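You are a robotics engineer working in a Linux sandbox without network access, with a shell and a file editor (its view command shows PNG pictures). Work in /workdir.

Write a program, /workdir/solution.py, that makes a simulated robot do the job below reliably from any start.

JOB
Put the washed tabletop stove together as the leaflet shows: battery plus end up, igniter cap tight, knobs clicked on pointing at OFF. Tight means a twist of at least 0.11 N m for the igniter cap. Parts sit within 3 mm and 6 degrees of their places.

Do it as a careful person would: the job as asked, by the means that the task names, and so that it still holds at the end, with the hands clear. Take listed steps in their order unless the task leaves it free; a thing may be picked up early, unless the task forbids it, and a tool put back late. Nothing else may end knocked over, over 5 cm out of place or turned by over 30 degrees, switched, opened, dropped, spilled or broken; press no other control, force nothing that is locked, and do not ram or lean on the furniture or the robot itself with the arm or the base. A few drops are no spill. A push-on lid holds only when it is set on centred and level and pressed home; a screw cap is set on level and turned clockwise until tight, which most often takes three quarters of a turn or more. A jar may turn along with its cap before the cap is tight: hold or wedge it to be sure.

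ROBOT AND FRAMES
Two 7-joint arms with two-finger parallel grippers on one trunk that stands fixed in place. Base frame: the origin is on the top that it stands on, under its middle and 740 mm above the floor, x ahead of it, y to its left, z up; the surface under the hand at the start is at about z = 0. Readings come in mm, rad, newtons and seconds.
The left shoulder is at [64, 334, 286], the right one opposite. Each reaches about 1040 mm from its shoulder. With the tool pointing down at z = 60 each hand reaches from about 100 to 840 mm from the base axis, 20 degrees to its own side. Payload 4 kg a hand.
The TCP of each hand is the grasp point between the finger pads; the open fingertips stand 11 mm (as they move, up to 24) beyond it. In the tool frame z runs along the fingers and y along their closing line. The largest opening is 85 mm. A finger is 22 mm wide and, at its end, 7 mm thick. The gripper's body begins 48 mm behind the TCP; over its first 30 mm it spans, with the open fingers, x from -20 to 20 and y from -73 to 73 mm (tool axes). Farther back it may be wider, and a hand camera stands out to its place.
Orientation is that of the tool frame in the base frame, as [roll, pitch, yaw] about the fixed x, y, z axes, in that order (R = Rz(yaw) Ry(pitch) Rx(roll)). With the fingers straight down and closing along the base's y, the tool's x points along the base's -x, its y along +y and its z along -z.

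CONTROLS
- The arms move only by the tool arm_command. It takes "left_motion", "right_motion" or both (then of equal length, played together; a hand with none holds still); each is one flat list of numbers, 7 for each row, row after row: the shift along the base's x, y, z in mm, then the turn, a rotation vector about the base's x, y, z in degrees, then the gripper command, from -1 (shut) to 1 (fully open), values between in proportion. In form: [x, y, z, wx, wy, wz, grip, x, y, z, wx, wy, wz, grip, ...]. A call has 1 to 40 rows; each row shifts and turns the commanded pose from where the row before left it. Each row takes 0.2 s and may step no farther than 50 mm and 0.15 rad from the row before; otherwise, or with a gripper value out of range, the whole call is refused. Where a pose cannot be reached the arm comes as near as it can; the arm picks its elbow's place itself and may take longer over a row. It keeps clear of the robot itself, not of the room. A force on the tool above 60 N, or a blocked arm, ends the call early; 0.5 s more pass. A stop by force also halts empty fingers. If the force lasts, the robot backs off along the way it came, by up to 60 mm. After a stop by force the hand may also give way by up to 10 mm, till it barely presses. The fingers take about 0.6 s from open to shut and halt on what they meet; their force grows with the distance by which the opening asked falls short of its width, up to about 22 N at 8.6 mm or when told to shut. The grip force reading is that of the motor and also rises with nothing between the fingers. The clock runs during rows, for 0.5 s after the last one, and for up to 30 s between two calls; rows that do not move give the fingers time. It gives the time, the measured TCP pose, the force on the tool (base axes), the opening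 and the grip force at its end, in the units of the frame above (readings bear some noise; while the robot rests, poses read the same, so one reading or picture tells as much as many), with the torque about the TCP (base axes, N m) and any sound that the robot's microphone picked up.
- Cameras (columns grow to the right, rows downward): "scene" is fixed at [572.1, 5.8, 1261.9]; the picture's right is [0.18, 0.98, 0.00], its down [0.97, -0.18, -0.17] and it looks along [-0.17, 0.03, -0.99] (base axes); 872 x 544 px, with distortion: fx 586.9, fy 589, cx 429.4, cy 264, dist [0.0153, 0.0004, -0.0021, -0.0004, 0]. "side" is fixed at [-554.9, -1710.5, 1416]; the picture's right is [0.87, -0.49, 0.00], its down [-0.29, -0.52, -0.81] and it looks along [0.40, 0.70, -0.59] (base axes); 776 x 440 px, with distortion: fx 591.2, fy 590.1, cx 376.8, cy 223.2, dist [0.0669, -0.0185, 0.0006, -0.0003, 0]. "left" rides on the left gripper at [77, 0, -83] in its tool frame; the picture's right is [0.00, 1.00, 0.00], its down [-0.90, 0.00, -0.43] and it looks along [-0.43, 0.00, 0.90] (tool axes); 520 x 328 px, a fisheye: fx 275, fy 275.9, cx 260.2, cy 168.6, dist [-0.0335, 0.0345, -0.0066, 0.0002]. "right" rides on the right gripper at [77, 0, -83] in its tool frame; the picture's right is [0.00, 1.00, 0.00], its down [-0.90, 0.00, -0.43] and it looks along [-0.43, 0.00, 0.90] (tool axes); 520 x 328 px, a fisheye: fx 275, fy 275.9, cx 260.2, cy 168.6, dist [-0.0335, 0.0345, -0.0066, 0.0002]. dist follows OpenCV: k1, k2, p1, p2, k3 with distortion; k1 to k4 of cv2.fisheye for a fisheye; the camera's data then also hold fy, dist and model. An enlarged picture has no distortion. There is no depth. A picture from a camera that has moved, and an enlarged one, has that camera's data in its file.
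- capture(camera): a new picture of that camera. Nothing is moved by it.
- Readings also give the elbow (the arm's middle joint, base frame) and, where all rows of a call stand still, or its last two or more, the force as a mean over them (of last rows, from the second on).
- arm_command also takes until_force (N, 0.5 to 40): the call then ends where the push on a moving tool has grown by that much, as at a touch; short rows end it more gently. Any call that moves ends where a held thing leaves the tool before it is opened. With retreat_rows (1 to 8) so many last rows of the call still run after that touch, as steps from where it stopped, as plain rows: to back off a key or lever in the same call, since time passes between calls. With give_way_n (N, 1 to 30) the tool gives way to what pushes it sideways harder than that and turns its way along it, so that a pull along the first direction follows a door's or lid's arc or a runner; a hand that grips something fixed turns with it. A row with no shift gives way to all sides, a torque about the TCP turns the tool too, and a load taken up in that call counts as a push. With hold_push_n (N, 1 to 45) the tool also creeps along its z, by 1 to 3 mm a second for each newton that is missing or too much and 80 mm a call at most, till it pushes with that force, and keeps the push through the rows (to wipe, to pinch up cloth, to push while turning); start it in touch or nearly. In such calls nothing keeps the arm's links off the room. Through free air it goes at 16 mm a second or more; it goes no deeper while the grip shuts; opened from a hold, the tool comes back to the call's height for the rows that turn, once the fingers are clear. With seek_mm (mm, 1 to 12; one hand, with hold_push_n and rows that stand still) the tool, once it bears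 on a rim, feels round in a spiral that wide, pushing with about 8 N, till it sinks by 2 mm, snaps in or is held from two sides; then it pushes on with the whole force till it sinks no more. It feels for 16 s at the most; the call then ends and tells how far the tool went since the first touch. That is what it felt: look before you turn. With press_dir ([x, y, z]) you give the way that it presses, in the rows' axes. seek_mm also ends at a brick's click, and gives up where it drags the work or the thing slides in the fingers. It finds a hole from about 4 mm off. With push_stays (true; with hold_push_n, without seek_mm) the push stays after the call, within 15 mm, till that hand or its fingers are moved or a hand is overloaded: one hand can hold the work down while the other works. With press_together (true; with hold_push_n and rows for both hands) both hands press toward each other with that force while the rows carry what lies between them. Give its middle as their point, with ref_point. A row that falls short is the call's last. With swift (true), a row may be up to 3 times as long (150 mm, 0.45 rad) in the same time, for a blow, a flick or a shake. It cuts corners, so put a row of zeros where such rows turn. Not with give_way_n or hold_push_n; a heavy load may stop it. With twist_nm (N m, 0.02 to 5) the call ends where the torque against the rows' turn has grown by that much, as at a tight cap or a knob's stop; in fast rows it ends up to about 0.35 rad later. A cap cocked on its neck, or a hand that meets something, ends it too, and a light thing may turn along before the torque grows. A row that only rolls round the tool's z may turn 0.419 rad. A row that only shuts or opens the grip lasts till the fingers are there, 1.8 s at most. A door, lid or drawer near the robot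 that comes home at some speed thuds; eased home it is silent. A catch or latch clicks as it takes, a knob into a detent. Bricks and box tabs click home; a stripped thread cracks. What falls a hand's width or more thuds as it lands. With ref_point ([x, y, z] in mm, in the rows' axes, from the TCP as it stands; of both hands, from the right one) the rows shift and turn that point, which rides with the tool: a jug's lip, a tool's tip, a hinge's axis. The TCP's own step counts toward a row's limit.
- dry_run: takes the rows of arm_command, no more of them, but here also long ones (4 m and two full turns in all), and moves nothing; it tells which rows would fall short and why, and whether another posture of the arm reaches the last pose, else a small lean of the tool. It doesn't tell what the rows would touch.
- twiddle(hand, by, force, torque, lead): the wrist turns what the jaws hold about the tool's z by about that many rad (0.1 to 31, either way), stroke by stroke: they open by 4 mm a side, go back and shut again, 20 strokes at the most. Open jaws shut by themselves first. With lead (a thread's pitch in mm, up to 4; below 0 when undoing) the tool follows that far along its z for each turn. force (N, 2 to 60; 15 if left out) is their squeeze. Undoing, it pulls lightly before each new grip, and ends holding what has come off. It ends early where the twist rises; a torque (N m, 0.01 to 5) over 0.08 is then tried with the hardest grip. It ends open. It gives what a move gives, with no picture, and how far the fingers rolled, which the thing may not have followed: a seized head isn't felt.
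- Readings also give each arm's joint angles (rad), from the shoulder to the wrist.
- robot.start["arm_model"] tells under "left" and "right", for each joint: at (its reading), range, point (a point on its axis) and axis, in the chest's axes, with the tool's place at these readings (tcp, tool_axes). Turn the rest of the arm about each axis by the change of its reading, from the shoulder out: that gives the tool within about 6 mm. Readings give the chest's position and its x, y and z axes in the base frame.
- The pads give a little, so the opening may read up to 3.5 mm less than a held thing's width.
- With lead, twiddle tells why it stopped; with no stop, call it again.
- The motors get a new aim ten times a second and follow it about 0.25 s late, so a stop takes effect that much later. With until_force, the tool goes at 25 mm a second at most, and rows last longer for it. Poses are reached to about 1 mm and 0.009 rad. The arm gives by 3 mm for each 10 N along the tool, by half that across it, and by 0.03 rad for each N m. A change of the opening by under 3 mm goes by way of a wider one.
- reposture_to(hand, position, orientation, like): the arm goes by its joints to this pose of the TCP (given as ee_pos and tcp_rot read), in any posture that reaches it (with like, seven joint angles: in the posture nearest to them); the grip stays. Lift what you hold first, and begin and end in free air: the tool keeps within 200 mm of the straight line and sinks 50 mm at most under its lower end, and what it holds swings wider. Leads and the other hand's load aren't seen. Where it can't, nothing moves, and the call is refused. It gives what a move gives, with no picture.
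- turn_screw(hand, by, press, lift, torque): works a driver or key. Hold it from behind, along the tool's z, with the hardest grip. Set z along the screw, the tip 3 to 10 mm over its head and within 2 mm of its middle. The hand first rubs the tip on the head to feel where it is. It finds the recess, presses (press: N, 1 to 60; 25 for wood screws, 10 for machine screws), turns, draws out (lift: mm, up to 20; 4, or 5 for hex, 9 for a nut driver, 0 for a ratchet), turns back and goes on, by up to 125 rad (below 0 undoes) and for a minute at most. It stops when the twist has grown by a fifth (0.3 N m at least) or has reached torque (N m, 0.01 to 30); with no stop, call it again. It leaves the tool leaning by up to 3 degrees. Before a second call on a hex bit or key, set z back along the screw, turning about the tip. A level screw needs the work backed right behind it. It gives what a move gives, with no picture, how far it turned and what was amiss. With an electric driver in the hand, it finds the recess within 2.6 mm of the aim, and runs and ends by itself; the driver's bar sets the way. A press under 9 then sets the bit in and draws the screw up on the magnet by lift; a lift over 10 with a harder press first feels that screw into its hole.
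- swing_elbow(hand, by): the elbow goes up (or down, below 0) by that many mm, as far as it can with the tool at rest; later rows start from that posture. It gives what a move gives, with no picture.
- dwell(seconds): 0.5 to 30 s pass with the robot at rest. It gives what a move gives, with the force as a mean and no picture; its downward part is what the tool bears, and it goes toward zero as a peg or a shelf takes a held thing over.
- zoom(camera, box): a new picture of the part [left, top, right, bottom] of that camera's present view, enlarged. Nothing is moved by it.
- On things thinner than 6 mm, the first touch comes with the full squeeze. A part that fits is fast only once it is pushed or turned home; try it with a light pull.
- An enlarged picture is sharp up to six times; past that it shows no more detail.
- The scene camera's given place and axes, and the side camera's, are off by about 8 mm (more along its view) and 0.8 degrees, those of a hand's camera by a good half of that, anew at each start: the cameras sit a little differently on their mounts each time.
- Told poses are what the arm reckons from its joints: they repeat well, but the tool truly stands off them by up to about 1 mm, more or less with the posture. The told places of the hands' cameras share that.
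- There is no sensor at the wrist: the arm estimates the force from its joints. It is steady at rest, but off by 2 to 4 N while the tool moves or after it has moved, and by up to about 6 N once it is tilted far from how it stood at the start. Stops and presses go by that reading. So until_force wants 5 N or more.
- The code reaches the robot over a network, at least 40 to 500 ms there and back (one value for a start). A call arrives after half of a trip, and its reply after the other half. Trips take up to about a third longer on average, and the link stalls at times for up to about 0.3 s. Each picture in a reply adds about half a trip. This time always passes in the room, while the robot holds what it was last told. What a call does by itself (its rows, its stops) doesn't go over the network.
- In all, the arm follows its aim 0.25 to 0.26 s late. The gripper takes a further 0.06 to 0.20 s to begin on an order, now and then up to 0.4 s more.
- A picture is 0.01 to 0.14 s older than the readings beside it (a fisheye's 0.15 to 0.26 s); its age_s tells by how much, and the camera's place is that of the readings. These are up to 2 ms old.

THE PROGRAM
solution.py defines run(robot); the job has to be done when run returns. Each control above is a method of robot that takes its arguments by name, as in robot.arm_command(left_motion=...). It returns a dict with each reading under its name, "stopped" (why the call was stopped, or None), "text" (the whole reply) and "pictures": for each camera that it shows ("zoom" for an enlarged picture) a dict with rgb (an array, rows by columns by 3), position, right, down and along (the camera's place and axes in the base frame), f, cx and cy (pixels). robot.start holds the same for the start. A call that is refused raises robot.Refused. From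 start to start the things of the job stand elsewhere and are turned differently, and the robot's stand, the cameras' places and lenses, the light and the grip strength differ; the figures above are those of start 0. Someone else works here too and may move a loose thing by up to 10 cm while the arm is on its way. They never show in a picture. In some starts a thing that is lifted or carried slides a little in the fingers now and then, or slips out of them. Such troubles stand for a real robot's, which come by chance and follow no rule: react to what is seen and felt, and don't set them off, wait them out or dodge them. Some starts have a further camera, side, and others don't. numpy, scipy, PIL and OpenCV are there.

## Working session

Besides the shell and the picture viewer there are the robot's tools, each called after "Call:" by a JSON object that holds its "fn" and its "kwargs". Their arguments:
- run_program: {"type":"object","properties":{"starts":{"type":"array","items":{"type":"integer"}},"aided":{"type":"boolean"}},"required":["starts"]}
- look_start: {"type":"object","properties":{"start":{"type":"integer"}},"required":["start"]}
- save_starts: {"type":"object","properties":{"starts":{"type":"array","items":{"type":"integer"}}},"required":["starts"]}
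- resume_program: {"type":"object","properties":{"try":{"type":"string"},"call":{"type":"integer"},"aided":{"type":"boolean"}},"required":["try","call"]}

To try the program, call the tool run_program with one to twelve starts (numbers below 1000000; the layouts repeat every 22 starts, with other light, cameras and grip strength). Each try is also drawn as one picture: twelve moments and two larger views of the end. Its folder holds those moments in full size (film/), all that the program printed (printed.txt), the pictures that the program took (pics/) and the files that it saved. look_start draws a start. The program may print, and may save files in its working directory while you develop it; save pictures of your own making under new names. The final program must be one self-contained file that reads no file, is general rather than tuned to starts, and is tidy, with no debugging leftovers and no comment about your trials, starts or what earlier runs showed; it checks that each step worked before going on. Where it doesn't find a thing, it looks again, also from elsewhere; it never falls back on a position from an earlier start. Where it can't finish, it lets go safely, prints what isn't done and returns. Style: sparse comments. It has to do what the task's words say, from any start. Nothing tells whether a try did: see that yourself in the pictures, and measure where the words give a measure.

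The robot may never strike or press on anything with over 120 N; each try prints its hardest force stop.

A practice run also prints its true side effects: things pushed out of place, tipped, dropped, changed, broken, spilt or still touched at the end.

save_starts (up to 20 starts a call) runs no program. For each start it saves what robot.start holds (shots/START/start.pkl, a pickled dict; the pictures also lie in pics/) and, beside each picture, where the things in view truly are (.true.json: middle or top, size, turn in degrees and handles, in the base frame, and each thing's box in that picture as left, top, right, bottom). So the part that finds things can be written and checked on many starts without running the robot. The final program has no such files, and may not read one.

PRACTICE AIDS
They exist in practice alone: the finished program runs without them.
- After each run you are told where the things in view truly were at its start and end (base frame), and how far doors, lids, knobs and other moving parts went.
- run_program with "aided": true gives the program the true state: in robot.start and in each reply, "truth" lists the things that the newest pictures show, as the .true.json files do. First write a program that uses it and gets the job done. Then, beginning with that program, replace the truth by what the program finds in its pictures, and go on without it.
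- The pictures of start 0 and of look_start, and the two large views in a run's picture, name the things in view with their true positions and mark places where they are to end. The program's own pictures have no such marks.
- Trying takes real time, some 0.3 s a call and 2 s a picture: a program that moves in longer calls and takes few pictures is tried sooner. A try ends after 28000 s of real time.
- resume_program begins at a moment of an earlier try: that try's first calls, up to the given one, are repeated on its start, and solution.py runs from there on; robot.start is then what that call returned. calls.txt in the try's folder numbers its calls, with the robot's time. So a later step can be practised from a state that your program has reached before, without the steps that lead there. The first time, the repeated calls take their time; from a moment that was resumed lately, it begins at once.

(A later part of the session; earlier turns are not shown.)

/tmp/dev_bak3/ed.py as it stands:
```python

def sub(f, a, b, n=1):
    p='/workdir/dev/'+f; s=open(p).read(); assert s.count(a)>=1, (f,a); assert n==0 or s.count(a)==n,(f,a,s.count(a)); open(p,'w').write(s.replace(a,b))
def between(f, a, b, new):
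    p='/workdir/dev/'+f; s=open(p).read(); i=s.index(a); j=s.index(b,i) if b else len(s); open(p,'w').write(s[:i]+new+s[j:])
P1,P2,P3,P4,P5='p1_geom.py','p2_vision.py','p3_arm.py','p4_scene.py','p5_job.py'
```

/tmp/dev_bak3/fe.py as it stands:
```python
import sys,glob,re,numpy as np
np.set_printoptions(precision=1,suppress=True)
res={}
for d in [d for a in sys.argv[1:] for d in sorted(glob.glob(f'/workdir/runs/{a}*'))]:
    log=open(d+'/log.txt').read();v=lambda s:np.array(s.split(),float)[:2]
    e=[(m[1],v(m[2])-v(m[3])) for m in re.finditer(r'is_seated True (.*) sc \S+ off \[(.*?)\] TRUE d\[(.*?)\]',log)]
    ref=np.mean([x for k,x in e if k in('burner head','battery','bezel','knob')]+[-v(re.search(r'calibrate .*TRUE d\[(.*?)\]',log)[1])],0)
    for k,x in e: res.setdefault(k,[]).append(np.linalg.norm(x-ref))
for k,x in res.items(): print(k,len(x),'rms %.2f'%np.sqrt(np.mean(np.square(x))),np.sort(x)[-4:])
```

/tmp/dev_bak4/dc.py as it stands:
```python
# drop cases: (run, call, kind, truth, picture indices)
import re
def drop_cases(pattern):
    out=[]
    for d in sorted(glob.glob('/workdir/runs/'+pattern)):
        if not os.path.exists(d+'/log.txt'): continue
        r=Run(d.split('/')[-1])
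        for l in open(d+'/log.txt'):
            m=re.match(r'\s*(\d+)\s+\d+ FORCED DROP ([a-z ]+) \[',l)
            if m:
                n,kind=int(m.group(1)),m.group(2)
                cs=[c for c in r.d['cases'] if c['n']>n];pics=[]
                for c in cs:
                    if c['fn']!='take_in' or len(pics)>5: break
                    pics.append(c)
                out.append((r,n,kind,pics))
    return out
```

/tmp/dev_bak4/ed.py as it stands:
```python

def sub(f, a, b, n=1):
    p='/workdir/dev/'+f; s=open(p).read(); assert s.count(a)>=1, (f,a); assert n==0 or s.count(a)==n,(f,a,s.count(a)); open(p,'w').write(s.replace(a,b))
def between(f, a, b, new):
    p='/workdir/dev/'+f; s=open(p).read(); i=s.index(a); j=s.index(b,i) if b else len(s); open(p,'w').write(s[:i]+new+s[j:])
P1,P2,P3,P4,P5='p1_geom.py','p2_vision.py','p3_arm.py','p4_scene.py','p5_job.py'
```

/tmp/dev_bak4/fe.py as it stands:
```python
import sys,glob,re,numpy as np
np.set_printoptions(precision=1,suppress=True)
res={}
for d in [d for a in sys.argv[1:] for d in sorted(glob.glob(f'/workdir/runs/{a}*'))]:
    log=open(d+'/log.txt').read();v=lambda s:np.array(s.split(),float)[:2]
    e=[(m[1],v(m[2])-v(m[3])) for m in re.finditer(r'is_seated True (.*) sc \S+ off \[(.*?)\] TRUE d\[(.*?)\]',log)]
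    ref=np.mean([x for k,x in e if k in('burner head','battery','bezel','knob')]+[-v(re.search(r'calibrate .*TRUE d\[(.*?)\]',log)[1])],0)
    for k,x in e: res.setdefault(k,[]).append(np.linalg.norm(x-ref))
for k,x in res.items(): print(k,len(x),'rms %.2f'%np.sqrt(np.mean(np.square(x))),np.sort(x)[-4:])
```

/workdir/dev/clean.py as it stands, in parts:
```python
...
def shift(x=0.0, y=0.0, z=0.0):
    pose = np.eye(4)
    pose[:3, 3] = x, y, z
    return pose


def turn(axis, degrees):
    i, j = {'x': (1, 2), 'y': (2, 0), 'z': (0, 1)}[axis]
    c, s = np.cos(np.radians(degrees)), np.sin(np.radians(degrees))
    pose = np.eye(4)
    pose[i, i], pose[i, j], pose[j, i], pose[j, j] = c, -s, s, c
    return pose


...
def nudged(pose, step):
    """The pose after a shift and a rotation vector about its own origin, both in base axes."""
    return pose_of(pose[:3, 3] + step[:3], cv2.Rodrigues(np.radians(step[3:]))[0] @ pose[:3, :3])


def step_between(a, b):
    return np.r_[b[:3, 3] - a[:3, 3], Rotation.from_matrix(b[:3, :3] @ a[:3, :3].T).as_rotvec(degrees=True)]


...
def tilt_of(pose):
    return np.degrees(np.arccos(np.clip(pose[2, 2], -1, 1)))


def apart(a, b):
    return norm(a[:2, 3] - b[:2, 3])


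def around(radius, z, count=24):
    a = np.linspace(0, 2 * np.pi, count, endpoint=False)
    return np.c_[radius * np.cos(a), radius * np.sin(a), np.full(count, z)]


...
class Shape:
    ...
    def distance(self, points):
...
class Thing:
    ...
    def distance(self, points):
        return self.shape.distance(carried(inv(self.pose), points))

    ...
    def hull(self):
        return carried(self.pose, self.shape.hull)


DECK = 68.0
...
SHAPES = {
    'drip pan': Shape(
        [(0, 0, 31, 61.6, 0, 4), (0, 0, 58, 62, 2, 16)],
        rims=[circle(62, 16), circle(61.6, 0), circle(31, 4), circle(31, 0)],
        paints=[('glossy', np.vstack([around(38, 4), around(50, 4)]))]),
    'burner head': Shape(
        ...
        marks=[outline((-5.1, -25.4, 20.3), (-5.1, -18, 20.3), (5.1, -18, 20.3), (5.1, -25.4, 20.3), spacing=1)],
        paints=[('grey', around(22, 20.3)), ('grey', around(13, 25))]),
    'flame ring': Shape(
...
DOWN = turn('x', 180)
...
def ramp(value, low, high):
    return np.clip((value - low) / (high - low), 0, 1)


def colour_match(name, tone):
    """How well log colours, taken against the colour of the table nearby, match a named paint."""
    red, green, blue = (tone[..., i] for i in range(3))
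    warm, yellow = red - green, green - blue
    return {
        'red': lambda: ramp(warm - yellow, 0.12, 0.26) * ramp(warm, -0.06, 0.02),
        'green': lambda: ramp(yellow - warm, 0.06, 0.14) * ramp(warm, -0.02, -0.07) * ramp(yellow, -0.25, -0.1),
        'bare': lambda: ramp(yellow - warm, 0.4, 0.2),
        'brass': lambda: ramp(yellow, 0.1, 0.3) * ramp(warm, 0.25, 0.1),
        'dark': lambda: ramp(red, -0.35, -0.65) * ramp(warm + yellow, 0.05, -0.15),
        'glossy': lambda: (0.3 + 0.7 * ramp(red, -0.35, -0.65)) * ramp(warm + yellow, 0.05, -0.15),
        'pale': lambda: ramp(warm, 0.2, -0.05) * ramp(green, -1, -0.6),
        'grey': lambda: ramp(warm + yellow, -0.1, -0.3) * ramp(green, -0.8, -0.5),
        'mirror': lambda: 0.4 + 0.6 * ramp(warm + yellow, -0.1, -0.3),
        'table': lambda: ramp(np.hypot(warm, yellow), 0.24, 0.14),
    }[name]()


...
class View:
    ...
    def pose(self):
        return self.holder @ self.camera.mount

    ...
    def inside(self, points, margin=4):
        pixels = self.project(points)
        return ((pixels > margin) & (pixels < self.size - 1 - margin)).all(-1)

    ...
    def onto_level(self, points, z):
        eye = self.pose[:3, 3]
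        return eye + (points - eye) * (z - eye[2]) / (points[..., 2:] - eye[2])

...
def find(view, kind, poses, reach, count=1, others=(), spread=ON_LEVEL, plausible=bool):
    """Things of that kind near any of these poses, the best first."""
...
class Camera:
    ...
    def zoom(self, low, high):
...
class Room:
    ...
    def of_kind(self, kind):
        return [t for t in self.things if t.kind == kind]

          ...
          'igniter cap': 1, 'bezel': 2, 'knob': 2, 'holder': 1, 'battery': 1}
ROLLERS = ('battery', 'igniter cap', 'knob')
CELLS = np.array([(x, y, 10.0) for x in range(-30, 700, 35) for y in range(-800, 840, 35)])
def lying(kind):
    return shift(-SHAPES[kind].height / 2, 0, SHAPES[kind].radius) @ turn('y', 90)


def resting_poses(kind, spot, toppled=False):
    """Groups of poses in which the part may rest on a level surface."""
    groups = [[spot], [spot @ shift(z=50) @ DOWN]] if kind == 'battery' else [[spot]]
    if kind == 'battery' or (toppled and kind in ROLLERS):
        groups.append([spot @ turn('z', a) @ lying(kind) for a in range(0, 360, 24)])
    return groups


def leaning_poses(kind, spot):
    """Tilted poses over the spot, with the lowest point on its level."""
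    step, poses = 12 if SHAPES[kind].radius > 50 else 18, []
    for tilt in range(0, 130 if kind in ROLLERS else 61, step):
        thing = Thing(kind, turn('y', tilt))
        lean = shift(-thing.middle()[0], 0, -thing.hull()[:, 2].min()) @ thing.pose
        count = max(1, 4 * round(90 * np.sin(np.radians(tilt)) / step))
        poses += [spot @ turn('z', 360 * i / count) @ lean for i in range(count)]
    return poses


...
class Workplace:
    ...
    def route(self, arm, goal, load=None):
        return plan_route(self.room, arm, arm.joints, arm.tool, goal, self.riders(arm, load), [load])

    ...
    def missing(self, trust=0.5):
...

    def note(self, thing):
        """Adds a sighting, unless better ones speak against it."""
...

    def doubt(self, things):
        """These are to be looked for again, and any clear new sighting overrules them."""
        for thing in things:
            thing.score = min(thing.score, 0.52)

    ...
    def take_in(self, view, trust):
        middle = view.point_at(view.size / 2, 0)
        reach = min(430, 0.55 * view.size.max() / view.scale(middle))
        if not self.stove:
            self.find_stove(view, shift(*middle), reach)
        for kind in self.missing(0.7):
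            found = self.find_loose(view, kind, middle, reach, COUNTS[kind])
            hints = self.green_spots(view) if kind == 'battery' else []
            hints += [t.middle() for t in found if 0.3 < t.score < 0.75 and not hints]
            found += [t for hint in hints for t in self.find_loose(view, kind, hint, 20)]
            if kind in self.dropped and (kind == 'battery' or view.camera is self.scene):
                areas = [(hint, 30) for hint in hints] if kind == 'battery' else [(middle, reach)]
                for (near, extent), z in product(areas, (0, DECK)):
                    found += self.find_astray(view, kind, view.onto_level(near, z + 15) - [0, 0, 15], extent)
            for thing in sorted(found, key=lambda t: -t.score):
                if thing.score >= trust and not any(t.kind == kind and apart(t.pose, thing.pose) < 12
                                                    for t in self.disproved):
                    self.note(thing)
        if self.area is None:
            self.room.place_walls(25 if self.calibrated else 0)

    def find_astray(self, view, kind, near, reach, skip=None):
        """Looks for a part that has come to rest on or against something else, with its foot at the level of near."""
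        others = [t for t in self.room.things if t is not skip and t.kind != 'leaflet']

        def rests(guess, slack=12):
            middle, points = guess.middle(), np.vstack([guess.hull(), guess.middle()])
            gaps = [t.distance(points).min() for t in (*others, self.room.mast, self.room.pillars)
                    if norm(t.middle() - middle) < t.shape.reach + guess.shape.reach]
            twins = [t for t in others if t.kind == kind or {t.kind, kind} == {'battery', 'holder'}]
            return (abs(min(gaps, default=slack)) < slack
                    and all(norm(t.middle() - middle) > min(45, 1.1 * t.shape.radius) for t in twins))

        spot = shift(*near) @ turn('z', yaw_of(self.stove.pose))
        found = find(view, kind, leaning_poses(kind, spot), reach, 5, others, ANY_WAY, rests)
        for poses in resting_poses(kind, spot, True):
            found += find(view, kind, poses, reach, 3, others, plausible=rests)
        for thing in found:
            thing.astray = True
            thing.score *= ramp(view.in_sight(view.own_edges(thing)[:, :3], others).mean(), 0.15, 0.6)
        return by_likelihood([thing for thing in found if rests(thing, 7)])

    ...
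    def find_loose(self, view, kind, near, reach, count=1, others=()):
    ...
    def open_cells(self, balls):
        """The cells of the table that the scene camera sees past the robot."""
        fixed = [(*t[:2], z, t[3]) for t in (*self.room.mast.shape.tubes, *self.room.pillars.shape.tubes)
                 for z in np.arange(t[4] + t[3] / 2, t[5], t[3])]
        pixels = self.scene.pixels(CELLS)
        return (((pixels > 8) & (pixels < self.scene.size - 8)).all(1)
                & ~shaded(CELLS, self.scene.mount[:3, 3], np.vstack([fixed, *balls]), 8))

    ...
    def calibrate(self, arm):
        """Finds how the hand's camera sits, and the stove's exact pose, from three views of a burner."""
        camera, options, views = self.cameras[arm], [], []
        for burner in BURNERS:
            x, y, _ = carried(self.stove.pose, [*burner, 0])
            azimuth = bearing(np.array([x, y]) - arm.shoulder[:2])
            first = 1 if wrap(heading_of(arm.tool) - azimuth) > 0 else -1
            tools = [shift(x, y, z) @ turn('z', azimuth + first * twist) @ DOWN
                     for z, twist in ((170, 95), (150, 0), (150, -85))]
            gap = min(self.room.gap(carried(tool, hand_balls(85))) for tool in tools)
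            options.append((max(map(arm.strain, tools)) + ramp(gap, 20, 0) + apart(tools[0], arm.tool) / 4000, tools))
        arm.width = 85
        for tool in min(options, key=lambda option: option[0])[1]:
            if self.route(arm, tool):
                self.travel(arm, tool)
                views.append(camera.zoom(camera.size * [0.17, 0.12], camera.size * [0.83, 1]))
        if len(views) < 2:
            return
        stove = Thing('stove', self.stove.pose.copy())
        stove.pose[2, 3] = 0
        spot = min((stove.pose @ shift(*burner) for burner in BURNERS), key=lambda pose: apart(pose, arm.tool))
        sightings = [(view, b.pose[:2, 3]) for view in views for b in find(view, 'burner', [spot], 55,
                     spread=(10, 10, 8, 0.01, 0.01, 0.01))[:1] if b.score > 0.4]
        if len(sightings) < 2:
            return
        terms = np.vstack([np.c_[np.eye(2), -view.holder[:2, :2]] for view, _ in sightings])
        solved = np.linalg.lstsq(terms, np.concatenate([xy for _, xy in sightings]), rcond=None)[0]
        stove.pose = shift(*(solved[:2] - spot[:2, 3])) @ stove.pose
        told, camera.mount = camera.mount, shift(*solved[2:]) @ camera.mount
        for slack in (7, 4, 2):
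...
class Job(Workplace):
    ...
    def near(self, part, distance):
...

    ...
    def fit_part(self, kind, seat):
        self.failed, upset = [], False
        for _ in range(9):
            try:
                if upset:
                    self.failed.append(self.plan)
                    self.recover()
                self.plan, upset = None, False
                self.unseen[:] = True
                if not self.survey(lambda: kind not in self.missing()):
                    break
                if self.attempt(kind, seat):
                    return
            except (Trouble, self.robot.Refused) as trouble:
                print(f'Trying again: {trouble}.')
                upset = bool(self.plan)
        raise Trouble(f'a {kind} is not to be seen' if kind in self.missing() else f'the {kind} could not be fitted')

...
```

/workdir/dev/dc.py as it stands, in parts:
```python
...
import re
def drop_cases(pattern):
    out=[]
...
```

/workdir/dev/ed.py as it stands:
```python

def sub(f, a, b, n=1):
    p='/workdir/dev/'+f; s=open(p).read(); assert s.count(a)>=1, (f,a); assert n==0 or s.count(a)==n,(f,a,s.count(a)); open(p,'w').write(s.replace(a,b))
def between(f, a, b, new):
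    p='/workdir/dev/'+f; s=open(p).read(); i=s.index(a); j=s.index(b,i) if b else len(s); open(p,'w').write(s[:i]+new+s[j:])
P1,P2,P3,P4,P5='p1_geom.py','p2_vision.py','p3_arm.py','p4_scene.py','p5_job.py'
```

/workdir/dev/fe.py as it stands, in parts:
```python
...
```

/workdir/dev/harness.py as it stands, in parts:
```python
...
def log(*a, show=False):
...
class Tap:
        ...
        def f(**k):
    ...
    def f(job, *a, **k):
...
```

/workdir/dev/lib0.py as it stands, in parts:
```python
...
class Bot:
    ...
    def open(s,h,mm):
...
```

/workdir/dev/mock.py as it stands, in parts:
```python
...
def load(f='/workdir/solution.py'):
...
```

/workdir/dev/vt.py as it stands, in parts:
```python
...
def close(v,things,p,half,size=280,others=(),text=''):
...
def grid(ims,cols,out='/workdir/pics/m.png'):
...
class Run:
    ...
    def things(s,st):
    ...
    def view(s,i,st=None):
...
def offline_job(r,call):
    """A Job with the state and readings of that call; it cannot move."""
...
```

```bash
cd /workdir; python3 dev/st.py 026 | cut -c1-900; python3 dev/fe.py 026; grep "is_seated.*flame" runs/026_start69/log.txt | cut -c1-160; grep -c "hardest press" runs/026*/log.txt
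```

```text
026_start69 56 seated True pan sc0.85 [2.1, 0.5, 0.3, 0.0, 0.1, 0.0] | 71 seated True head sc0.94 [3.4, -0.9, 0.7, -0.3, 0.4, 0.4] | 101 seated True ring sc0.98 [4.0, 0.5, 0.4, 0.1, 0.3, 0.0] | 132 seated True cap sc0.95 [2.8, 0.1, 0.6, 0.1, 0.5, 0.0] | 174 load support sc0.79 t17.2/17 [16.9, 0.4, 9.9, 0.0, 17.2, -0.5] e0.2 | 180 seated True support sc0.79 [3.1, -0.0, 0.4, -0.1, -0.3, 0.2] | 191 load ring sc0.46 t0.1/3 [-1.3, 0.3, 6.4, -0.6, -0.7, -0.5] e1.5 | 193 lower ring -1.60 | 196 seated True ring sc0.83 [4.0, -0.9, 0.4, -0.1, 0.4, 0.2] | 211 seated True battery sc0.87 [2.4, 1.5, -0.1, -0.3, 0.3, 0.0] | twist 0.35 | 248 seated False cap sc0.96 [2.0, 1.5, -0.3, -0.1, -0.1, 0.0] | 250 seated False cap sc0.94 [1.8, 1.1, -0.8, 0.0, 0.3, 0.0] | 268 seated True bezel sc0.92 [3.3, 1.4, 0.1, -0.1, -0.1, 0.0] | 284 seated True bezel sc0.91 [0.7, 1.8, 0.4, 0.2, 0.1, -0.0] | snap | 301 seated
026_start72 twist 0.37 | 287 relay right knob | snap | 320 seated True knob sc0.93 [-1.2, -1.3, -0.4, -0.1, 0.1, 0.1] | 320 relay right knob | 348 lower knob 7.975 | snap
026_start73 41 load pan sc0.61 t1.0/4 [-2.1, -0.4, 11.4, -0.9, -0.1, -1.5] e2.8 | 43 lower pan -2.78 | 70 T:the held thing left the tool (head) | 135 seated True ring sc0.96 [2.4, -0.3, 0.2, -0.4, 0.3, 0.0] | 139 spot burner cap sc0.49 d-1.3 -0.7  0.  | 209 T:the wok ring slipped out of the fingers (ring) | twist 0.33 | 311 relay right knob | snap | 345 relay right knob | snap
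026_start76 70 relay left burner head | twist 0.32 | snap | snap
026_start78 109 load ring sc0.26 t0.0/0 [-0.2, 0.0, 0.0, -0.3, -0.1, -0.2] e0.4 | twist 0.62 | snap | snap
026_start80 81 load head sc0.86 t3.0/3 [-0.3, 0.1, 7.5, -0.1, -3.0, 0.1] e0.2 | 160 load support sc0.63 t5.0/5 [4.9, -0.0, 4.5, 0.0, 5.2, 0.0] e0.9 | 195 lower ring 3.996 | 200 lower ring 6.667 | 201 !seek_mm | 204 relay right igniter cap | 207 spot battery sc0.61 d 2.  -2.3  0.  | 235 seated False battery sc0.39 [-1.0, -1.0, 18.0, -0.5, 0.8, -0.0] | 250 lower cap 4.685 | twist 0.37 | 289 T:the bezel slipped out of the fingers (bezel) | 301 T:the held thing left the tool (bezel) | snap | 352 relay right knob | 365 lower knob 3.094 | snap
026_start84 64 T:the held thing left the tool (head) | 99 T:the held thing left the tool (head) | 150 spot burner cap sc0.53 d 2.5 -3.  -0.  | 157 load cap sc0.80 t0.1/0 [-3.2, -0.1, 3.3, -0.0, -0.2, -0.6] e2.7 | 159 lower cap -2.18 | 162 seated False cap sc0.82 [0.6, 0.4, -2.7, -0.4, -0.5, 0.0] | 164 seated False cap sc0.88 [1.1, 1.4, -1.2, -0.4, -1.1, 0.0] | 239 lower ring 7.064 | 262 relay right igniter cap | twist 0.44 | 346 seated True bezel sc0.94 [1.8, -1.1, 0.0, -0.1, 0.1, -0.0] | snap | 362 relay right knob | snap
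026_start92 71 load pan sc0.81 t0.5/0 [-2.7, 0.2, 0.0, -0.2, -0.3, -2.3] e0.3 | 76 seated True pan sc0.76 [0.2, -2.5, -0.1, 0.1, -0.0, -0.0] | 92 seated True head sc0.96 [0.7, -1.9, 0.4, -0.5, 0.2, 0.2] | 122 seated True ring sc0.96 [1.1, -2.0, 0.2, -0.1, -0.0, 0.0] | 152 seated True cap sc0.98 [0.9, -2.0, 0.1, -0.4, 0.2, 0.0] | 167 seated True cap sc0.96 [0.8, -1.8, 0.4, -0.2, -0.0, 0.0] | 193 T:the held thing left the tool (support) | 228 seated True ring sc0.76 [0.7, -1.9, 0.2, -0.2, -0.1, 1.8] | 243 seated True battery sc0.86 [1.1, -1.7, 0.0, 0.0, -0.2, -0.0] | twist 0.41 | 295 seated True bezel sc0.91 [1.7, -2.0, 0.3, -0.2, -0.0, 0.0] | 310 relay right knob | 321 load knob sc0.95 t0.2/0 [0.1, 0.1, 4.9, -0.1, -0.1, 0.3] e0.7 | snap | snap
drip pan 16 rms 1.06 [1.2 1.3 2.  2.3]
burner head 16 rms 1.10 [1.2 1.8 2.  2.1]
flame ring 16 rms 1.27 [1.5 1.7 2.3 2.5]
burner cap 16 rms 1.00 [1.4 1.4 1.8 2. ]
pan support 16 rms 1.27 [1.5 1.6 1.6 2.8]
wok ring 8 rms 1.20 [0.6 1.1 1.4 2.7]
battery 8 rms 0.83 [0.8 0.9 1.1 1.3]
bezel 16 rms 1.00 [1.2 1.3 1.3 1.4]
knob 8 rms 0.77 [0.6 1.  1.  1.4]
101   185 is_seated True flame ring sc 0.98 off [4.  0.5 0.4 0.1 0.3 0. ] TRUE d[-0.1  0.1 -0.2] y-174.0 t0 z[93.0, 106.0] #31
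116   210 is_seated True flame ring sc 0.98 off [ 1.5  0.6  0.  -0.4  0.3  0. ] TRUE d[ 0.5  0.2 -0.5] y28.0 t0 z[93.0, 106.0] #34
runs/026_start69/log.txt:0
runs/026_start72/log.txt:0
runs/026_start73/log.txt:0
runs/026_start76/log.txt:0
runs/026_start78/log.txt:0
runs/026_start80/log.txt:0
runs/026_start84/log.txt:0
runs/026_start92/log.txt:0
```

```bash
cd /workdir; grep -h "calibrate" runs/026*/log.txt | cut -c1-210; grep -h "sight_stove" runs/026_start69/log.txt | awk '{printf "%s%s%s ", $4,$5,$6}'; echo; grep "next_move" runs/026_start69/log.txt | awk '{printf "%s ", substr($5,1,1)}'; echo;  sed -n 1,32p runs/026_start69/log.txt | cut -c1-110 | grep -v take_in | head -16
```

```text
 16    21 calibrate left ok=True [-2.12, 1.52, 10.08, -0.2, 0.37, -0.15] stove [320.4 200.4   0. ] y-89.7 t0.0 s9.00 TRUE d[-1.6 -0.6  0. ] y-90.0 t0 z[0.0, 92.0] 
 25    44 calibrate right ok=True [0.53, 4.32, 2.21, -0.2, -0.07, -0.18] stove [320.4 200.4   0. ] y-89.7 t0.0 s9.00 TRUE d[-1.6 -0.6  0. ] y-90.0 t0 z[0.0, 92.0] 
 16    22 calibrate left ok=True [-2.14, -1.95, 6.75, -0.64, -0.16, 0.1] stove [364.2 231.    0. ] y-89.2 t0.0 s9.00 TRUE d[0.2 1.  0. ] y-89.0 t0 z[0.0, 92.0] 
 27    43 calibrate right ok=True [3.48, 2.87, -1.39, -0.12, 0.15, 0.09] stove [364.2 231.    0. ] y-89.2 t0.0 s9.00 TRUE d[0.2 1.  0. ] y-89.0 t0 z[0.0, 92.0] 
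 15    29 calibrate left ok=True [4.16, 4.32, -4.91, -0.12, -0.6, 0.04] stove [274.4 158.   -0. ] y-85.5 t0.0 s9.00 TRUE d[ 0.4  0.  -0. ] y-85.0 t0 z[0.0, 92.0] 
 24    56 calibrate right ok=True [6.89, 0.08, -2.3, 0.02, -0.17, 0.03] stove [274.4 158.   -0. ] y-85.5 t0.0 s9.00 TRUE d[ 0.4  0.  -0. ] y-85.0 t0 z[0.0, 92.0] 
 15    24 calibrate left ok=True [-5.06, -2.5, 4.11, -0.01, -0.16, 0.01] stove [327.1 214.8   0. ] y-90.1 t0.0 s9.00 TRUE d[ 0.1 -0.2  0. ] y-90.0 t0 z[0.0, 92.0] 
 23    39 calibrate right ok=True [2.22, 1.45, -5.95, -0.02, 0.37, -0.07] stove [327.1 214.8   0. ] y-90.1 t0.0 s9.00 TRUE d[ 0.1 -0.2  0. ] y-90.0 t0 z[0.0, 92.0] 
 13    18 calibrate left ok=True [2.19, 1.44, 7.0, -0.19, -0.53, -0.01] stove [310.6 224.    0. ] y-85.9 t0.0 s9.00 TRUE d[0.6 0.  0. ] y-86.0 t0 z[0.0, 92.0] 
 21    37 calibrate right ok=True [-3.85, -1.18, 10.14, 0.19, -0.32, 0.18] stove [310.6 224.    0. ] y-85.9 t0.0 s9.00 TRUE d[0.6 0.  0. ] y-86.0 t0 z[0.0, 92.0] 
 15    20 calibrate left ok=True [3.52, -1.44, -7.4, 0.24, -0.17, -0.01] stove [328.9 195.4  -0. ] y-89.3 t0.0 s9.00 TRUE d[ 0.9  0.4 -0. ] y-89.0 t0 z[0.0, 92.0] 
 24    35 calibrate right ok=True [-0.72, -6.49, -2.97, -0.34, 0.26, 0.13] stove [328.9 195.4  -0. ] y-89.3 t0.0 s9.00 TRUE d[ 0.9  0.4 -0. ] y-89.0 t0 z[0.0, 92.0] 
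 14    26 calibrate left ok=True [-0.39, 1.51, -2.68, 0.01, -0.29, -0.02] stove [ 315.1 -185.5   -0. ] y-94.8 t0.0 s9.00 TRUE d[-0.9  0.5 -0. ] y-94.0 t0 z[0.0, 92.0] 
 23    50 calibrate right ok=True [-6.28, 3.11, 6.31, -0.47, 0.03, 0.17] stove [ 315.1 -185.5   -0. ] y-94.8 t0.0 s9.00 TRUE d[-0.9  0.5 -0. ] y-94.0 t0 z[0.0, 92.0] 
 16    38 calibrate left ok=True [-1.63, 0.79, -7.4, 0.33, -0.28, 0.01] stove [280.1 -86.1  -0. ] y0.8 t0.0 s9.00 TRUE d[ 0.1  0.9 -0. ] y1.0 t0 z[0.0, 92.0] 
 28    71 calibrate right ok=True [1.27, 3.75, 0.96, -0.21, 0.34, -0.0] stove [280.1 -86.1  -0. ] y0.8 t0.0 s9.00 TRUE d[ 0.1  0.9 -0. ] y1.0 t0 z[0.0, 92.0] 
[-0.55,1.16,0.2, [-0.28,0.68,0.05, [2.1,0.5,0.07, [1.96,0.29,0.12, [2.7,-0.1,0.21, [3.14,-0.26,0.21, [0.45,0.19,0.15, [-0.3,0.05,0.15, [3.42,0.69,0.14, [3.03,0.44,0.21, [0.56,0.17,0.08, [0.86,0.2,-0.05, [2.56,0.96,0.03, [2.93,0.38,0.23, [0.66,-0.02,-0.24, [0.47,0.02,0.19, [-0.41,0.09,0.15, [-0.31,-0.2,0.21, [2.53,0.0,0.11, [3.07,-0.49,0.06, [2.56,-0.77,0.25, [2.76,-0.38,0.19, [2.22,1.85,-0.0, [2.19,1.38,-0.05, [2.2,1.51,-0.04, [0.0,0.0,0.0, [0.0,0.0,0.0, [3.3,1.4,-0.05, [3.24,1.18,0.0, [0.55,1.56,0.04, [0.17,1.55,0.04, [2.74,1.92,0.03, [3.01,1.63,0.01, [0.41,1.73,0.01, [0.52,1.48,0.05, 
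l l l l l r l r l l l r r r l r l 
  3     0 find_leaflet ['leaflet [505.5 198.6  -0.1] y6.5 t60.2 s0.72'] 
 11    14     8r L  [354.9  81.1 170.3] F [-0.8 -0.8  1.9] Tz 0.01 op 85.1  
 13    18     14r L  [355.3  81.1 149.2] F [-0.4 -0.3  0.7] Tz -0.06 op 85.1  
 15    21     13r L  [355.2  81.3 150.7] F [-0.2 -0.6 -0.2] Tz -0.01 op 85.1  
 16    21 calibrate left ok=True [-2.12, 1.52, 10.08, -0.2, 0.37, -0.15] stove [320.4 200.4   0. ] y-89.7 t0.0
 18    26     11r L  [572.4 239.3 200.5] F [-1.1 -0.8  0.5] Tz 0.01 op 85.1  
 19    35     40r R  [369.   76.5 176.3] F [ 0.2 -2.8  0.8] Tz -0.14 op 85.1  
 20    36     4r R  [350.6  95.6 170.1] F [-0.4 -2.3  1.1] Tz 0.08 op 85.1  
 22    40     14r R  [350.6  95.6 150. ] F [-1.1 -1.8  1.8] Tz -0.13 op 85.1  
 24    44     13r R  [351.1  95.5 150.3] F [-1.9 -2.6 -1.4] Tz 0.08 op 85.1  
 25    44 calibrate right ok=True [0.53, 4.32, 2.21, -0.2, -0.07, -0.18] stove [320.4 200.4   0. ] y-89.7 t0.0
 25    44 find_everything corner [699.9 824. ] missing []
      stove [320.4 200.4   0. ] y-89.7 t0.0 s9.00
      burner head [ 309.7 -150.5    0. ] y-27.8 t0.0 s0.87
      burner head [176.8 -83.4   0. ] y56.1 t0.0 s0.87
      flame ring [  14.5 -181.7   -0. ] y0.2 t0.0 s0.93
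```

```bash
cd /workdir; grep -c "no longer" runs/01[3-9]*/log.txt runs/026*/log.txt | grep -v ":0"; cat > /tmp/a.py <<'E'
import pickle,glob,numpy as np
for d in sorted(glob.glob('/workdir/runs/01[4-9]*')+glob.glob('/workdir/runs/02[056]*')):
    try: D=pickle.load(open(d+'/tape.pkl','rb'))
    except Exception: continue
    first={};out=set();tools=[]
    st=[t for t in D['start'].get('truth',[]) if 'centre' in t]
    for i,(n,k,r) in enumerate(D['tape']):
        if isinstance(r,str): continue
        if n!='zoom':
            for h in('left','right'):
                if h+'_ee_pos' in r and r[h+'_opening']<56 and r[h+'_ee_pos'][2]<75: tools.append(r[h+'_ee_pos'][:2])
            continue
        for t in r.get('truth') or []:
            if 'centre' in t and t['centre'][2]<50 and i<120 and not any(s['name']==t['name'] and np.linalg.norm(np.subtract(s['centre'],t['centre']))<6 for s in st) and sum(s['name']==t['name'] for s in st)==(1 if t['name'] in('battery','wok ring','tabletop stove') else 2):
                if t['name'] not in [o[0] for o in out]: out.add((t['name'],i,tuple(t['centre'])))
    if out: print(d.split('/')[-1],out)
E
python3 /tmp/a.py
```

```text
runs/013_start0/log.txt:1
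runs/013_start10/log.txt:1
runs/014_start7/log.txt:1
runs/015_start8/log.txt:2
runs/017_start13/log.txt:1
runs/018_start18/log.txt:1
runs/018_start21/log.txt:1
014_start0 {('burner cap', 115, (333.0, -144.0, 6.0))}
014_start4 {('burner head', 62, (472.0, -291.0, 13.0))}
014_start7 {('pan support', 27, (516.0, 520.0, 30.0))}
015_start1 {('burner cap', 117, (306.0, -96.0, 6.0))}
015_start3 {('flame ring', 98, (652.0, -280.0, 7.0))}
015_start5 {('pan support', 29, (523.0, 337.0, 30.0))}
017_start10 {('burner head', 111, (425.0, -65.0, 13.0))}
017_start13 {('pan support', 33, (427.0, 598.0, 30.0))}
017_start8 {('drip pan', 40, (350.0, 706.0, 8.0))}
018_start18 {('burner head', 66, (226.0, -630.0, 13.0)), ('drip pan', 37, (252.0, 298.0, 8.0))}
018_start21 {('pan support', 22, (415.0, 501.0, 30.0))}
020_start30 {('burner head', 106, (264.0, -78.0, 13.0))}
020_start33 {('pan support', 41, (293.0, 326.0, 30.0))}
020_start40 {('burner head', 74, (218.0, -526.0, 13.0))}
026_start73 {('burner head', 72, (92.0, -175.0, 13.0))}
026_start76 {('burner head', 88, (425.0, -64.0, 13.0))}
026_start84 {('burner head', 66, (326.0, -531.0, 19.0))}
```

```bash
cd /workdir; cat > /tmp/a.py <<'E'
exec(open('/workdir/dev/vt.py').read())
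ims=[]
for run,p,idx in (('024_start51',(343,235,88),(25,26,32,35,36)),('025_start70',(450,54,59),(19,20,21,28,29)),('024_start54',(424,-109,26),None),('024_start48',(440,-333,13),None)):
    r=Run(run)
    if idx is None:
        n={'024_start54':191,'024_start48':76}[run];idx=[i for i,x in enumerate(r.pics) if x[0]>=n][:12]
    r.files=sorted(glob.glob(r.dir+'/pics/*zoom.png'),key=lambda f:int(f.split('/')[-1].split('_')[0]))
    k=0
    for i in idx:
        v=r.view(i)
        if v.inside(np.array(p,float)) and k<5: ims.append(close(v,[],p,130 if k else 200,250,text='%s #%d %s'%(run[-2:],i,v.camera.name)));k+=1
    ims+=[0*ims[0]]*(5-k)
grid(ims,5)
E
python3 /tmp/a.py
```

```text
(no output)
```

View /workdir/pics/m.png

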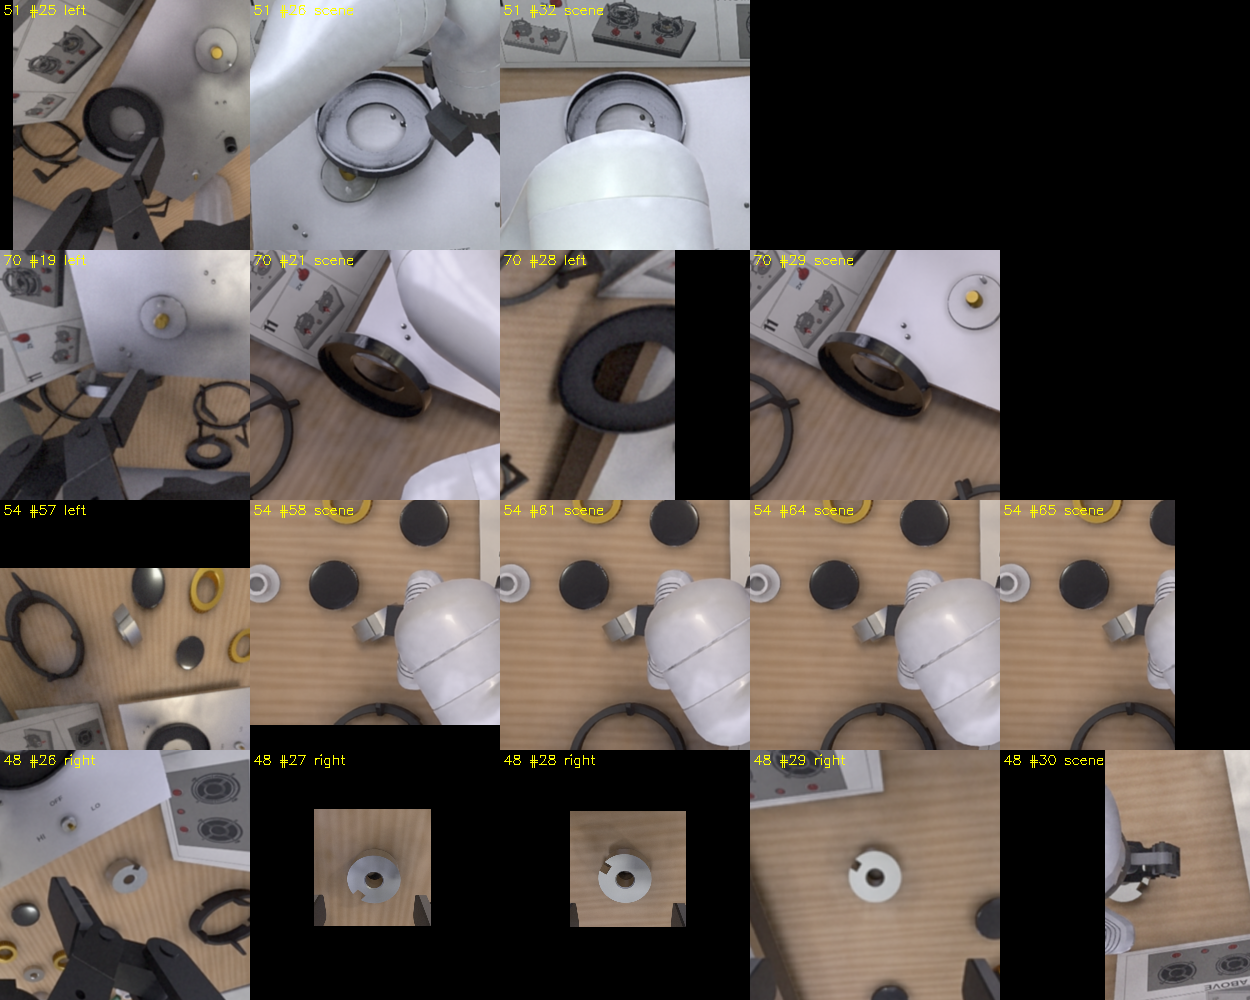

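```bash
cd /workdir; rm -rf /tmp/dev_bak5; cp -r dev /tmp/dev_bak5; cat > /tmp/e.py <<'E'
exec(open('/workdir/dev/ed.py').read())
sub(P1,"paints=[('glossy', np.vstack([around(38, 4), around(50, 4)]))]","paints=[('enamel', np.vstack([around(38, 4), around(50, 4)]))]")
sub(P2,"""        'pale': lambda""","""        'enamel': lambda: 0.5 * ramp(red, -0.35, -0.75) + 0.5 * ramp(warm + yellow, -0.05, -0.25),
        'pale': lambda""")
sub(P4,"ROLLERS = ('battery', 'igniter cap', 'knob')","ROLLERS = ('battery', 'burner head', 'igniter cap', 'knob')")
sub(P4,"""    groups = [[spot], [spot @ shift(z=50) @ DOWN]] if kind == 'battery' else [[spot]]
    if kind == 'battery' or (toppled and kind in ROLLERS):
        groups.append([spot @ turn('z', a) @ lying(kind) for a in range(0, 360, 24)])
    return groups
""","""    if kind == 'battery' or (toppled and kind in ROLLERS):
        return [[spot], [spot @ shift(z=SHAPES[kind].height) @ DOWN],
                [spot @ turn('z', a) @ lying(kind) for a in range(0, 360, 24)]]
    return [[spot]]
""")
sub(P4,"130 if kind in ROLLERS else 61","130 if kind in ROLLERS else 73")
between(P4,"            if kind in self.dropped and (kind == 'battery' or view.camera","        if self.area is None:","""            self.note_all(found, trust)
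            if kind in self.dropped and kind in self.missing() and (kind == 'battery' or view.camera is self.scene):
                areas = [(hint, 30) for hint in hints] if kind == 'battery' else [(middle, reach)]
                self.note_all([thing for (near, extent), z in product(areas, (0, DECK)) for thing in self.find_astray(
                    view, kind, view.onto_level(near, z + 15) - [0, 0, 15], extent)], trust)
""")
sub(P4,"""    def doubt(self, things):""","""    def note_all(self, found, trust):
        for thing in sorted(found, key=lambda t: -t.score):
            if thing.score >= trust and not any(t.kind == thing.kind and apart(t.pose, thing.pose) < 12
                                                and t.pose[:3, 2] @ thing.pose[:3, 2] > 0.9 for t in self.disproved):
                self.note(thing)

    def doubt(self, things):""")
between(P4,"        def rests(guess, slack=12):","        spot = shift(*near) @","""        def rests(guess, slack=12):
            middle, points = guess.middle(), np.vstack([guess.hull(), guess.middle()])
            gaps = np.min([t.distance(points) for t in (*others, self.room.mast, self.room.pillars) if t is self.stove
                           or norm(t.middle() - middle) < t.shape.reach + guess.shape.reach], 0)
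            propped = points[:, 2] > near[2] + (slack + 3 if 30 < tilt_of(guess.pose) < 80 else -slack)
            twins = [t for t in others if t.kind == kind or {t.kind, kind} == {'battery', 'holder'}]
            return (gaps.min() > -slack and (gaps[propped] < slack).any()
                    and all(norm(t.middle() - middle) > min(45, 1.1 * t.shape.radius) for t in twins))

""")
sub(P4,"np.vstack([fixed, *balls]), 8))","np.vstack([fixed, np.vstack(balls) + [0, 0, 0, 12]]), 8))")
sub(P4,"""            options.append((max(map(arm.strain, tools)) + ramp(gap, 20, 0) + apart(tools[0], arm.tool) / 4000, tools))
        arm.width = 85
        for tool in min(options, key=lambda option: option[0])[1]:
            if self.route(arm, tool):
""","""            options.append((max(map(arm.strain, tools)) + ramp(gap, 20, 0) + apart(tools[0], arm.tool) / 4000, tools))
        (_, tools), (_, farther) = sorted(options, key=lambda option: option[0])
        arm.width = 85
        for tool in (*tools, nudged(farther[1], step_between(farther[1], tools[1]) / 4)):
            if self.route(arm, tool):
""")
sub(P4,"from three views of a burner.","from views over both burners.")
sub(P4,"key=lambda pose: apart(pose, arm.tool))\n","key=lambda pose: apart(pose, tools[0]))\n")
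sub(P4,"for view in views for b in find(view, 'burner'","for view in views[:3] for b in find(view, 'burner'")
sub(P5,"for _ in range(9):\n            try:","for _ in range(12):\n            try:")
E
python3 /tmp/e.py; cat > dev/dt.py <<'E'
exec(open('/workdir/dev/vt.py').read());exec(open('/workdir/dev/dc.py').read())
for ci,(r,n,kind,pics) in enumerate(c for p in sys.argv[1].split(',') for c in drop_cases(p)):
    if ci%2!=int(sys.argv[2]) or (sys.argv[3:] and not any(a in kind for a in sys.argv[3:])) or not pics: continue
    r.files=sorted(glob.glob(r.dir+'/pics/*zoom.png'),key=lambda f:int(f.split('/')[-1].split('_')[0]))
    lies=[l for l in open(r.dir+'/log.txt') if l.split()[:1]==[str(n+2)] and 'lies' in l][0].split('lies')[1].strip().replace('.0','')
    out=''
    job=offline_job(r,pics[0]['n']+1);k=0
    for i in range(pics[0]['pic'],pics[-1]['pic']+1):
        v=r.view(i,pics[0]['state']);job.room.things[:]=old=r.things(pics[0]['state']);job.stove=job.room.of_kind('stove')[0];job.dropped={kind}
        job.missing=lambda trust=.5:[x for x in Job.missing(job,trust) if x==kind]
        if v.camera.name=='scene': v.camera=job.scene
        if k>3: continue
        k+=1;t0=time.time();job.take_in(v,.5)
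        out+=' #%d%s %.0fs '%(i,v.camera.name[0],time.time()-t0)+' '.join('%s t%.0f s%.2f'%(t.middle().round().astype(int),tilt_of(t.pose),t.score) for t in job.room.things if all(o.kind!=t.kind or apart(o.pose,t.pose)>8 for o in old))+' |'
    print('==',r.dir[-2:],n,kind,lies,'\n  ',out,flush=True)
E
(timeout 560 python3 dev/dt.py '024*,025*' 0 > /tmp/a.txt 2>&1 & timeout 560 python3 dev/dt.py '024*,025*' 1 > /tmp/b.txt 2>&1; wait); cat /tmp/a.txt /tmp/b.txt
```

```text
== 48 74 burner head [([169, -585, 13], 0), ([440, -333, 13], 180)] 
    #26r 7s [ 440 -333   12] t180 s0.66 |
== 54 36 drip pan [([214, 710, 8], 0), ([357, 352, 91], 15)] 
    #18l 0s  | #19s 21s [356 353  90] t15 s0.78 |
== 54 189 burner head [([424, -109, 26], 90), ([357, 321, 86], 0)] 
    #57l 9s [551 295  26] t90 s0.57 | #58s 5s [527 119  26] t90 s0.60 | #59s 28s  | #60s 27s  |
== 58 122 flame ring [([286, -289, 7], 0), ([271, -105, 7], 0)] 
    #38l 0s [ 272 -107    6] t0 s0.93 |
== 58 413 knob [([145, -216, 14], 0)] 
    #93r 4s  | #94s 33s  | #95s 27s [235 199  86] t90 s0.55 | #96s 5s [88 52 18] t90 s0.51 |
== 51 50 drip pan [([182, 659, 8], 0), ([343, 235, 88], 12)] 
    #25l 0s  | #26s 21s [345 236  85] t14 s0.61 | #27s 20s [344 235  88] t15 s0.62 | #28s 21s  |
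== 54 73 drip pan [([370, 378, 87], 13), ([357, 110, 76], 0)] 
    #26l 0s  | #27s 21s [ 159 -381   65] t66 s0.60 | #28s 21s  | #29s 20s  |
== 54 265 battery [([259, 55, 75], 90)] 
    #101r 10s [257  50  71] t88 s0.80 |
== 58 88 burner head [([356, 301, 86], 0), ([220, 113, 85], 11)] 
    #32r 5s [-226  164   26] t90 s0.74 | #33s 10s [ 139 -405   26] t90 s0.75 |
== 58 234 wok ring [([430, 67, 108], 32)] 
    #58l 0s  | #59s 23s  | #60s 19s  | #61s 22s  |
== 70 40 drip pan [([289, 333, 8], 0), ([450, 54, 59], 68)] 
    #19l 0s  | #20s 19s  | #21s 19s  | #22s 17s [108  46 128] t95 s0.53 |
```

```bash
cd /workdir; cat > /tmp/e.py <<'E'
exec(open('/workdir/dev/ed.py').read())
sub(P1,"""        paints=[('grey', around(22, 20.3)), ('grey', around(13, 25))]),""","""        sides=[(0, 0, 25.9, 0, 20.3)],
        paints=[('grey', np.vstack([around(22, 20.3), around(18, 0)])), ('grey', around(13, 25))]),""")
E
python3 /tmp/e.py; cat > /tmp/a.py <<'E'
exec(open('/workdir/dev/vt.py').read())
ims=[]
for run,kind,p,z,idx in (('025_start70','drip pan',(450,54,59),0,(21,29)),('024_start54','burner head',(424,-109,26),0,(57,58)),('024_start58','wok ring',(430,67,108),DECK,(58,59,60)),('024_start54','drip pan',(370,378,87),DECK,(26,27,28)),('024_start58','burner head',(220,113,85),DECK,(32,33,34))):
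    r=Run(run);r.files=sorted(glob.glob(r.dir+'/pics/*zoom.png'),key=lambda f:int(f.split('/')[-1].split('_')[0]))
    st=[c for c in r.d['cases'] if c['pic']==idx[0]][0];job=offline_job(r,st['n']);job.room.things[:]=r.things(st['state']);job.stove=job.room.of_kind('stove')[0];job.dropped={kind}
    for i in idx:
        v=r.view(i,st['state'])
        if not v.inside(np.array(p,float)): continue
        f=job.find_astray(v,kind,np.array([*p[:2],z]),25)+job.find_loose(v,kind,np.array(p),25);f.sort(key=lambda t:-t.score)
        ims.append(close(v,f[:1],p,90,250,text='%s #%d %s %s'%(run[-2:],i,v.camera.name,'%.2f t%.0f'%(f[0].score,tilt_of(f[0].pose)) if f else '')))
grid(ims,5)
E
python3 /tmp/a.py
```

```text
(no output)
```

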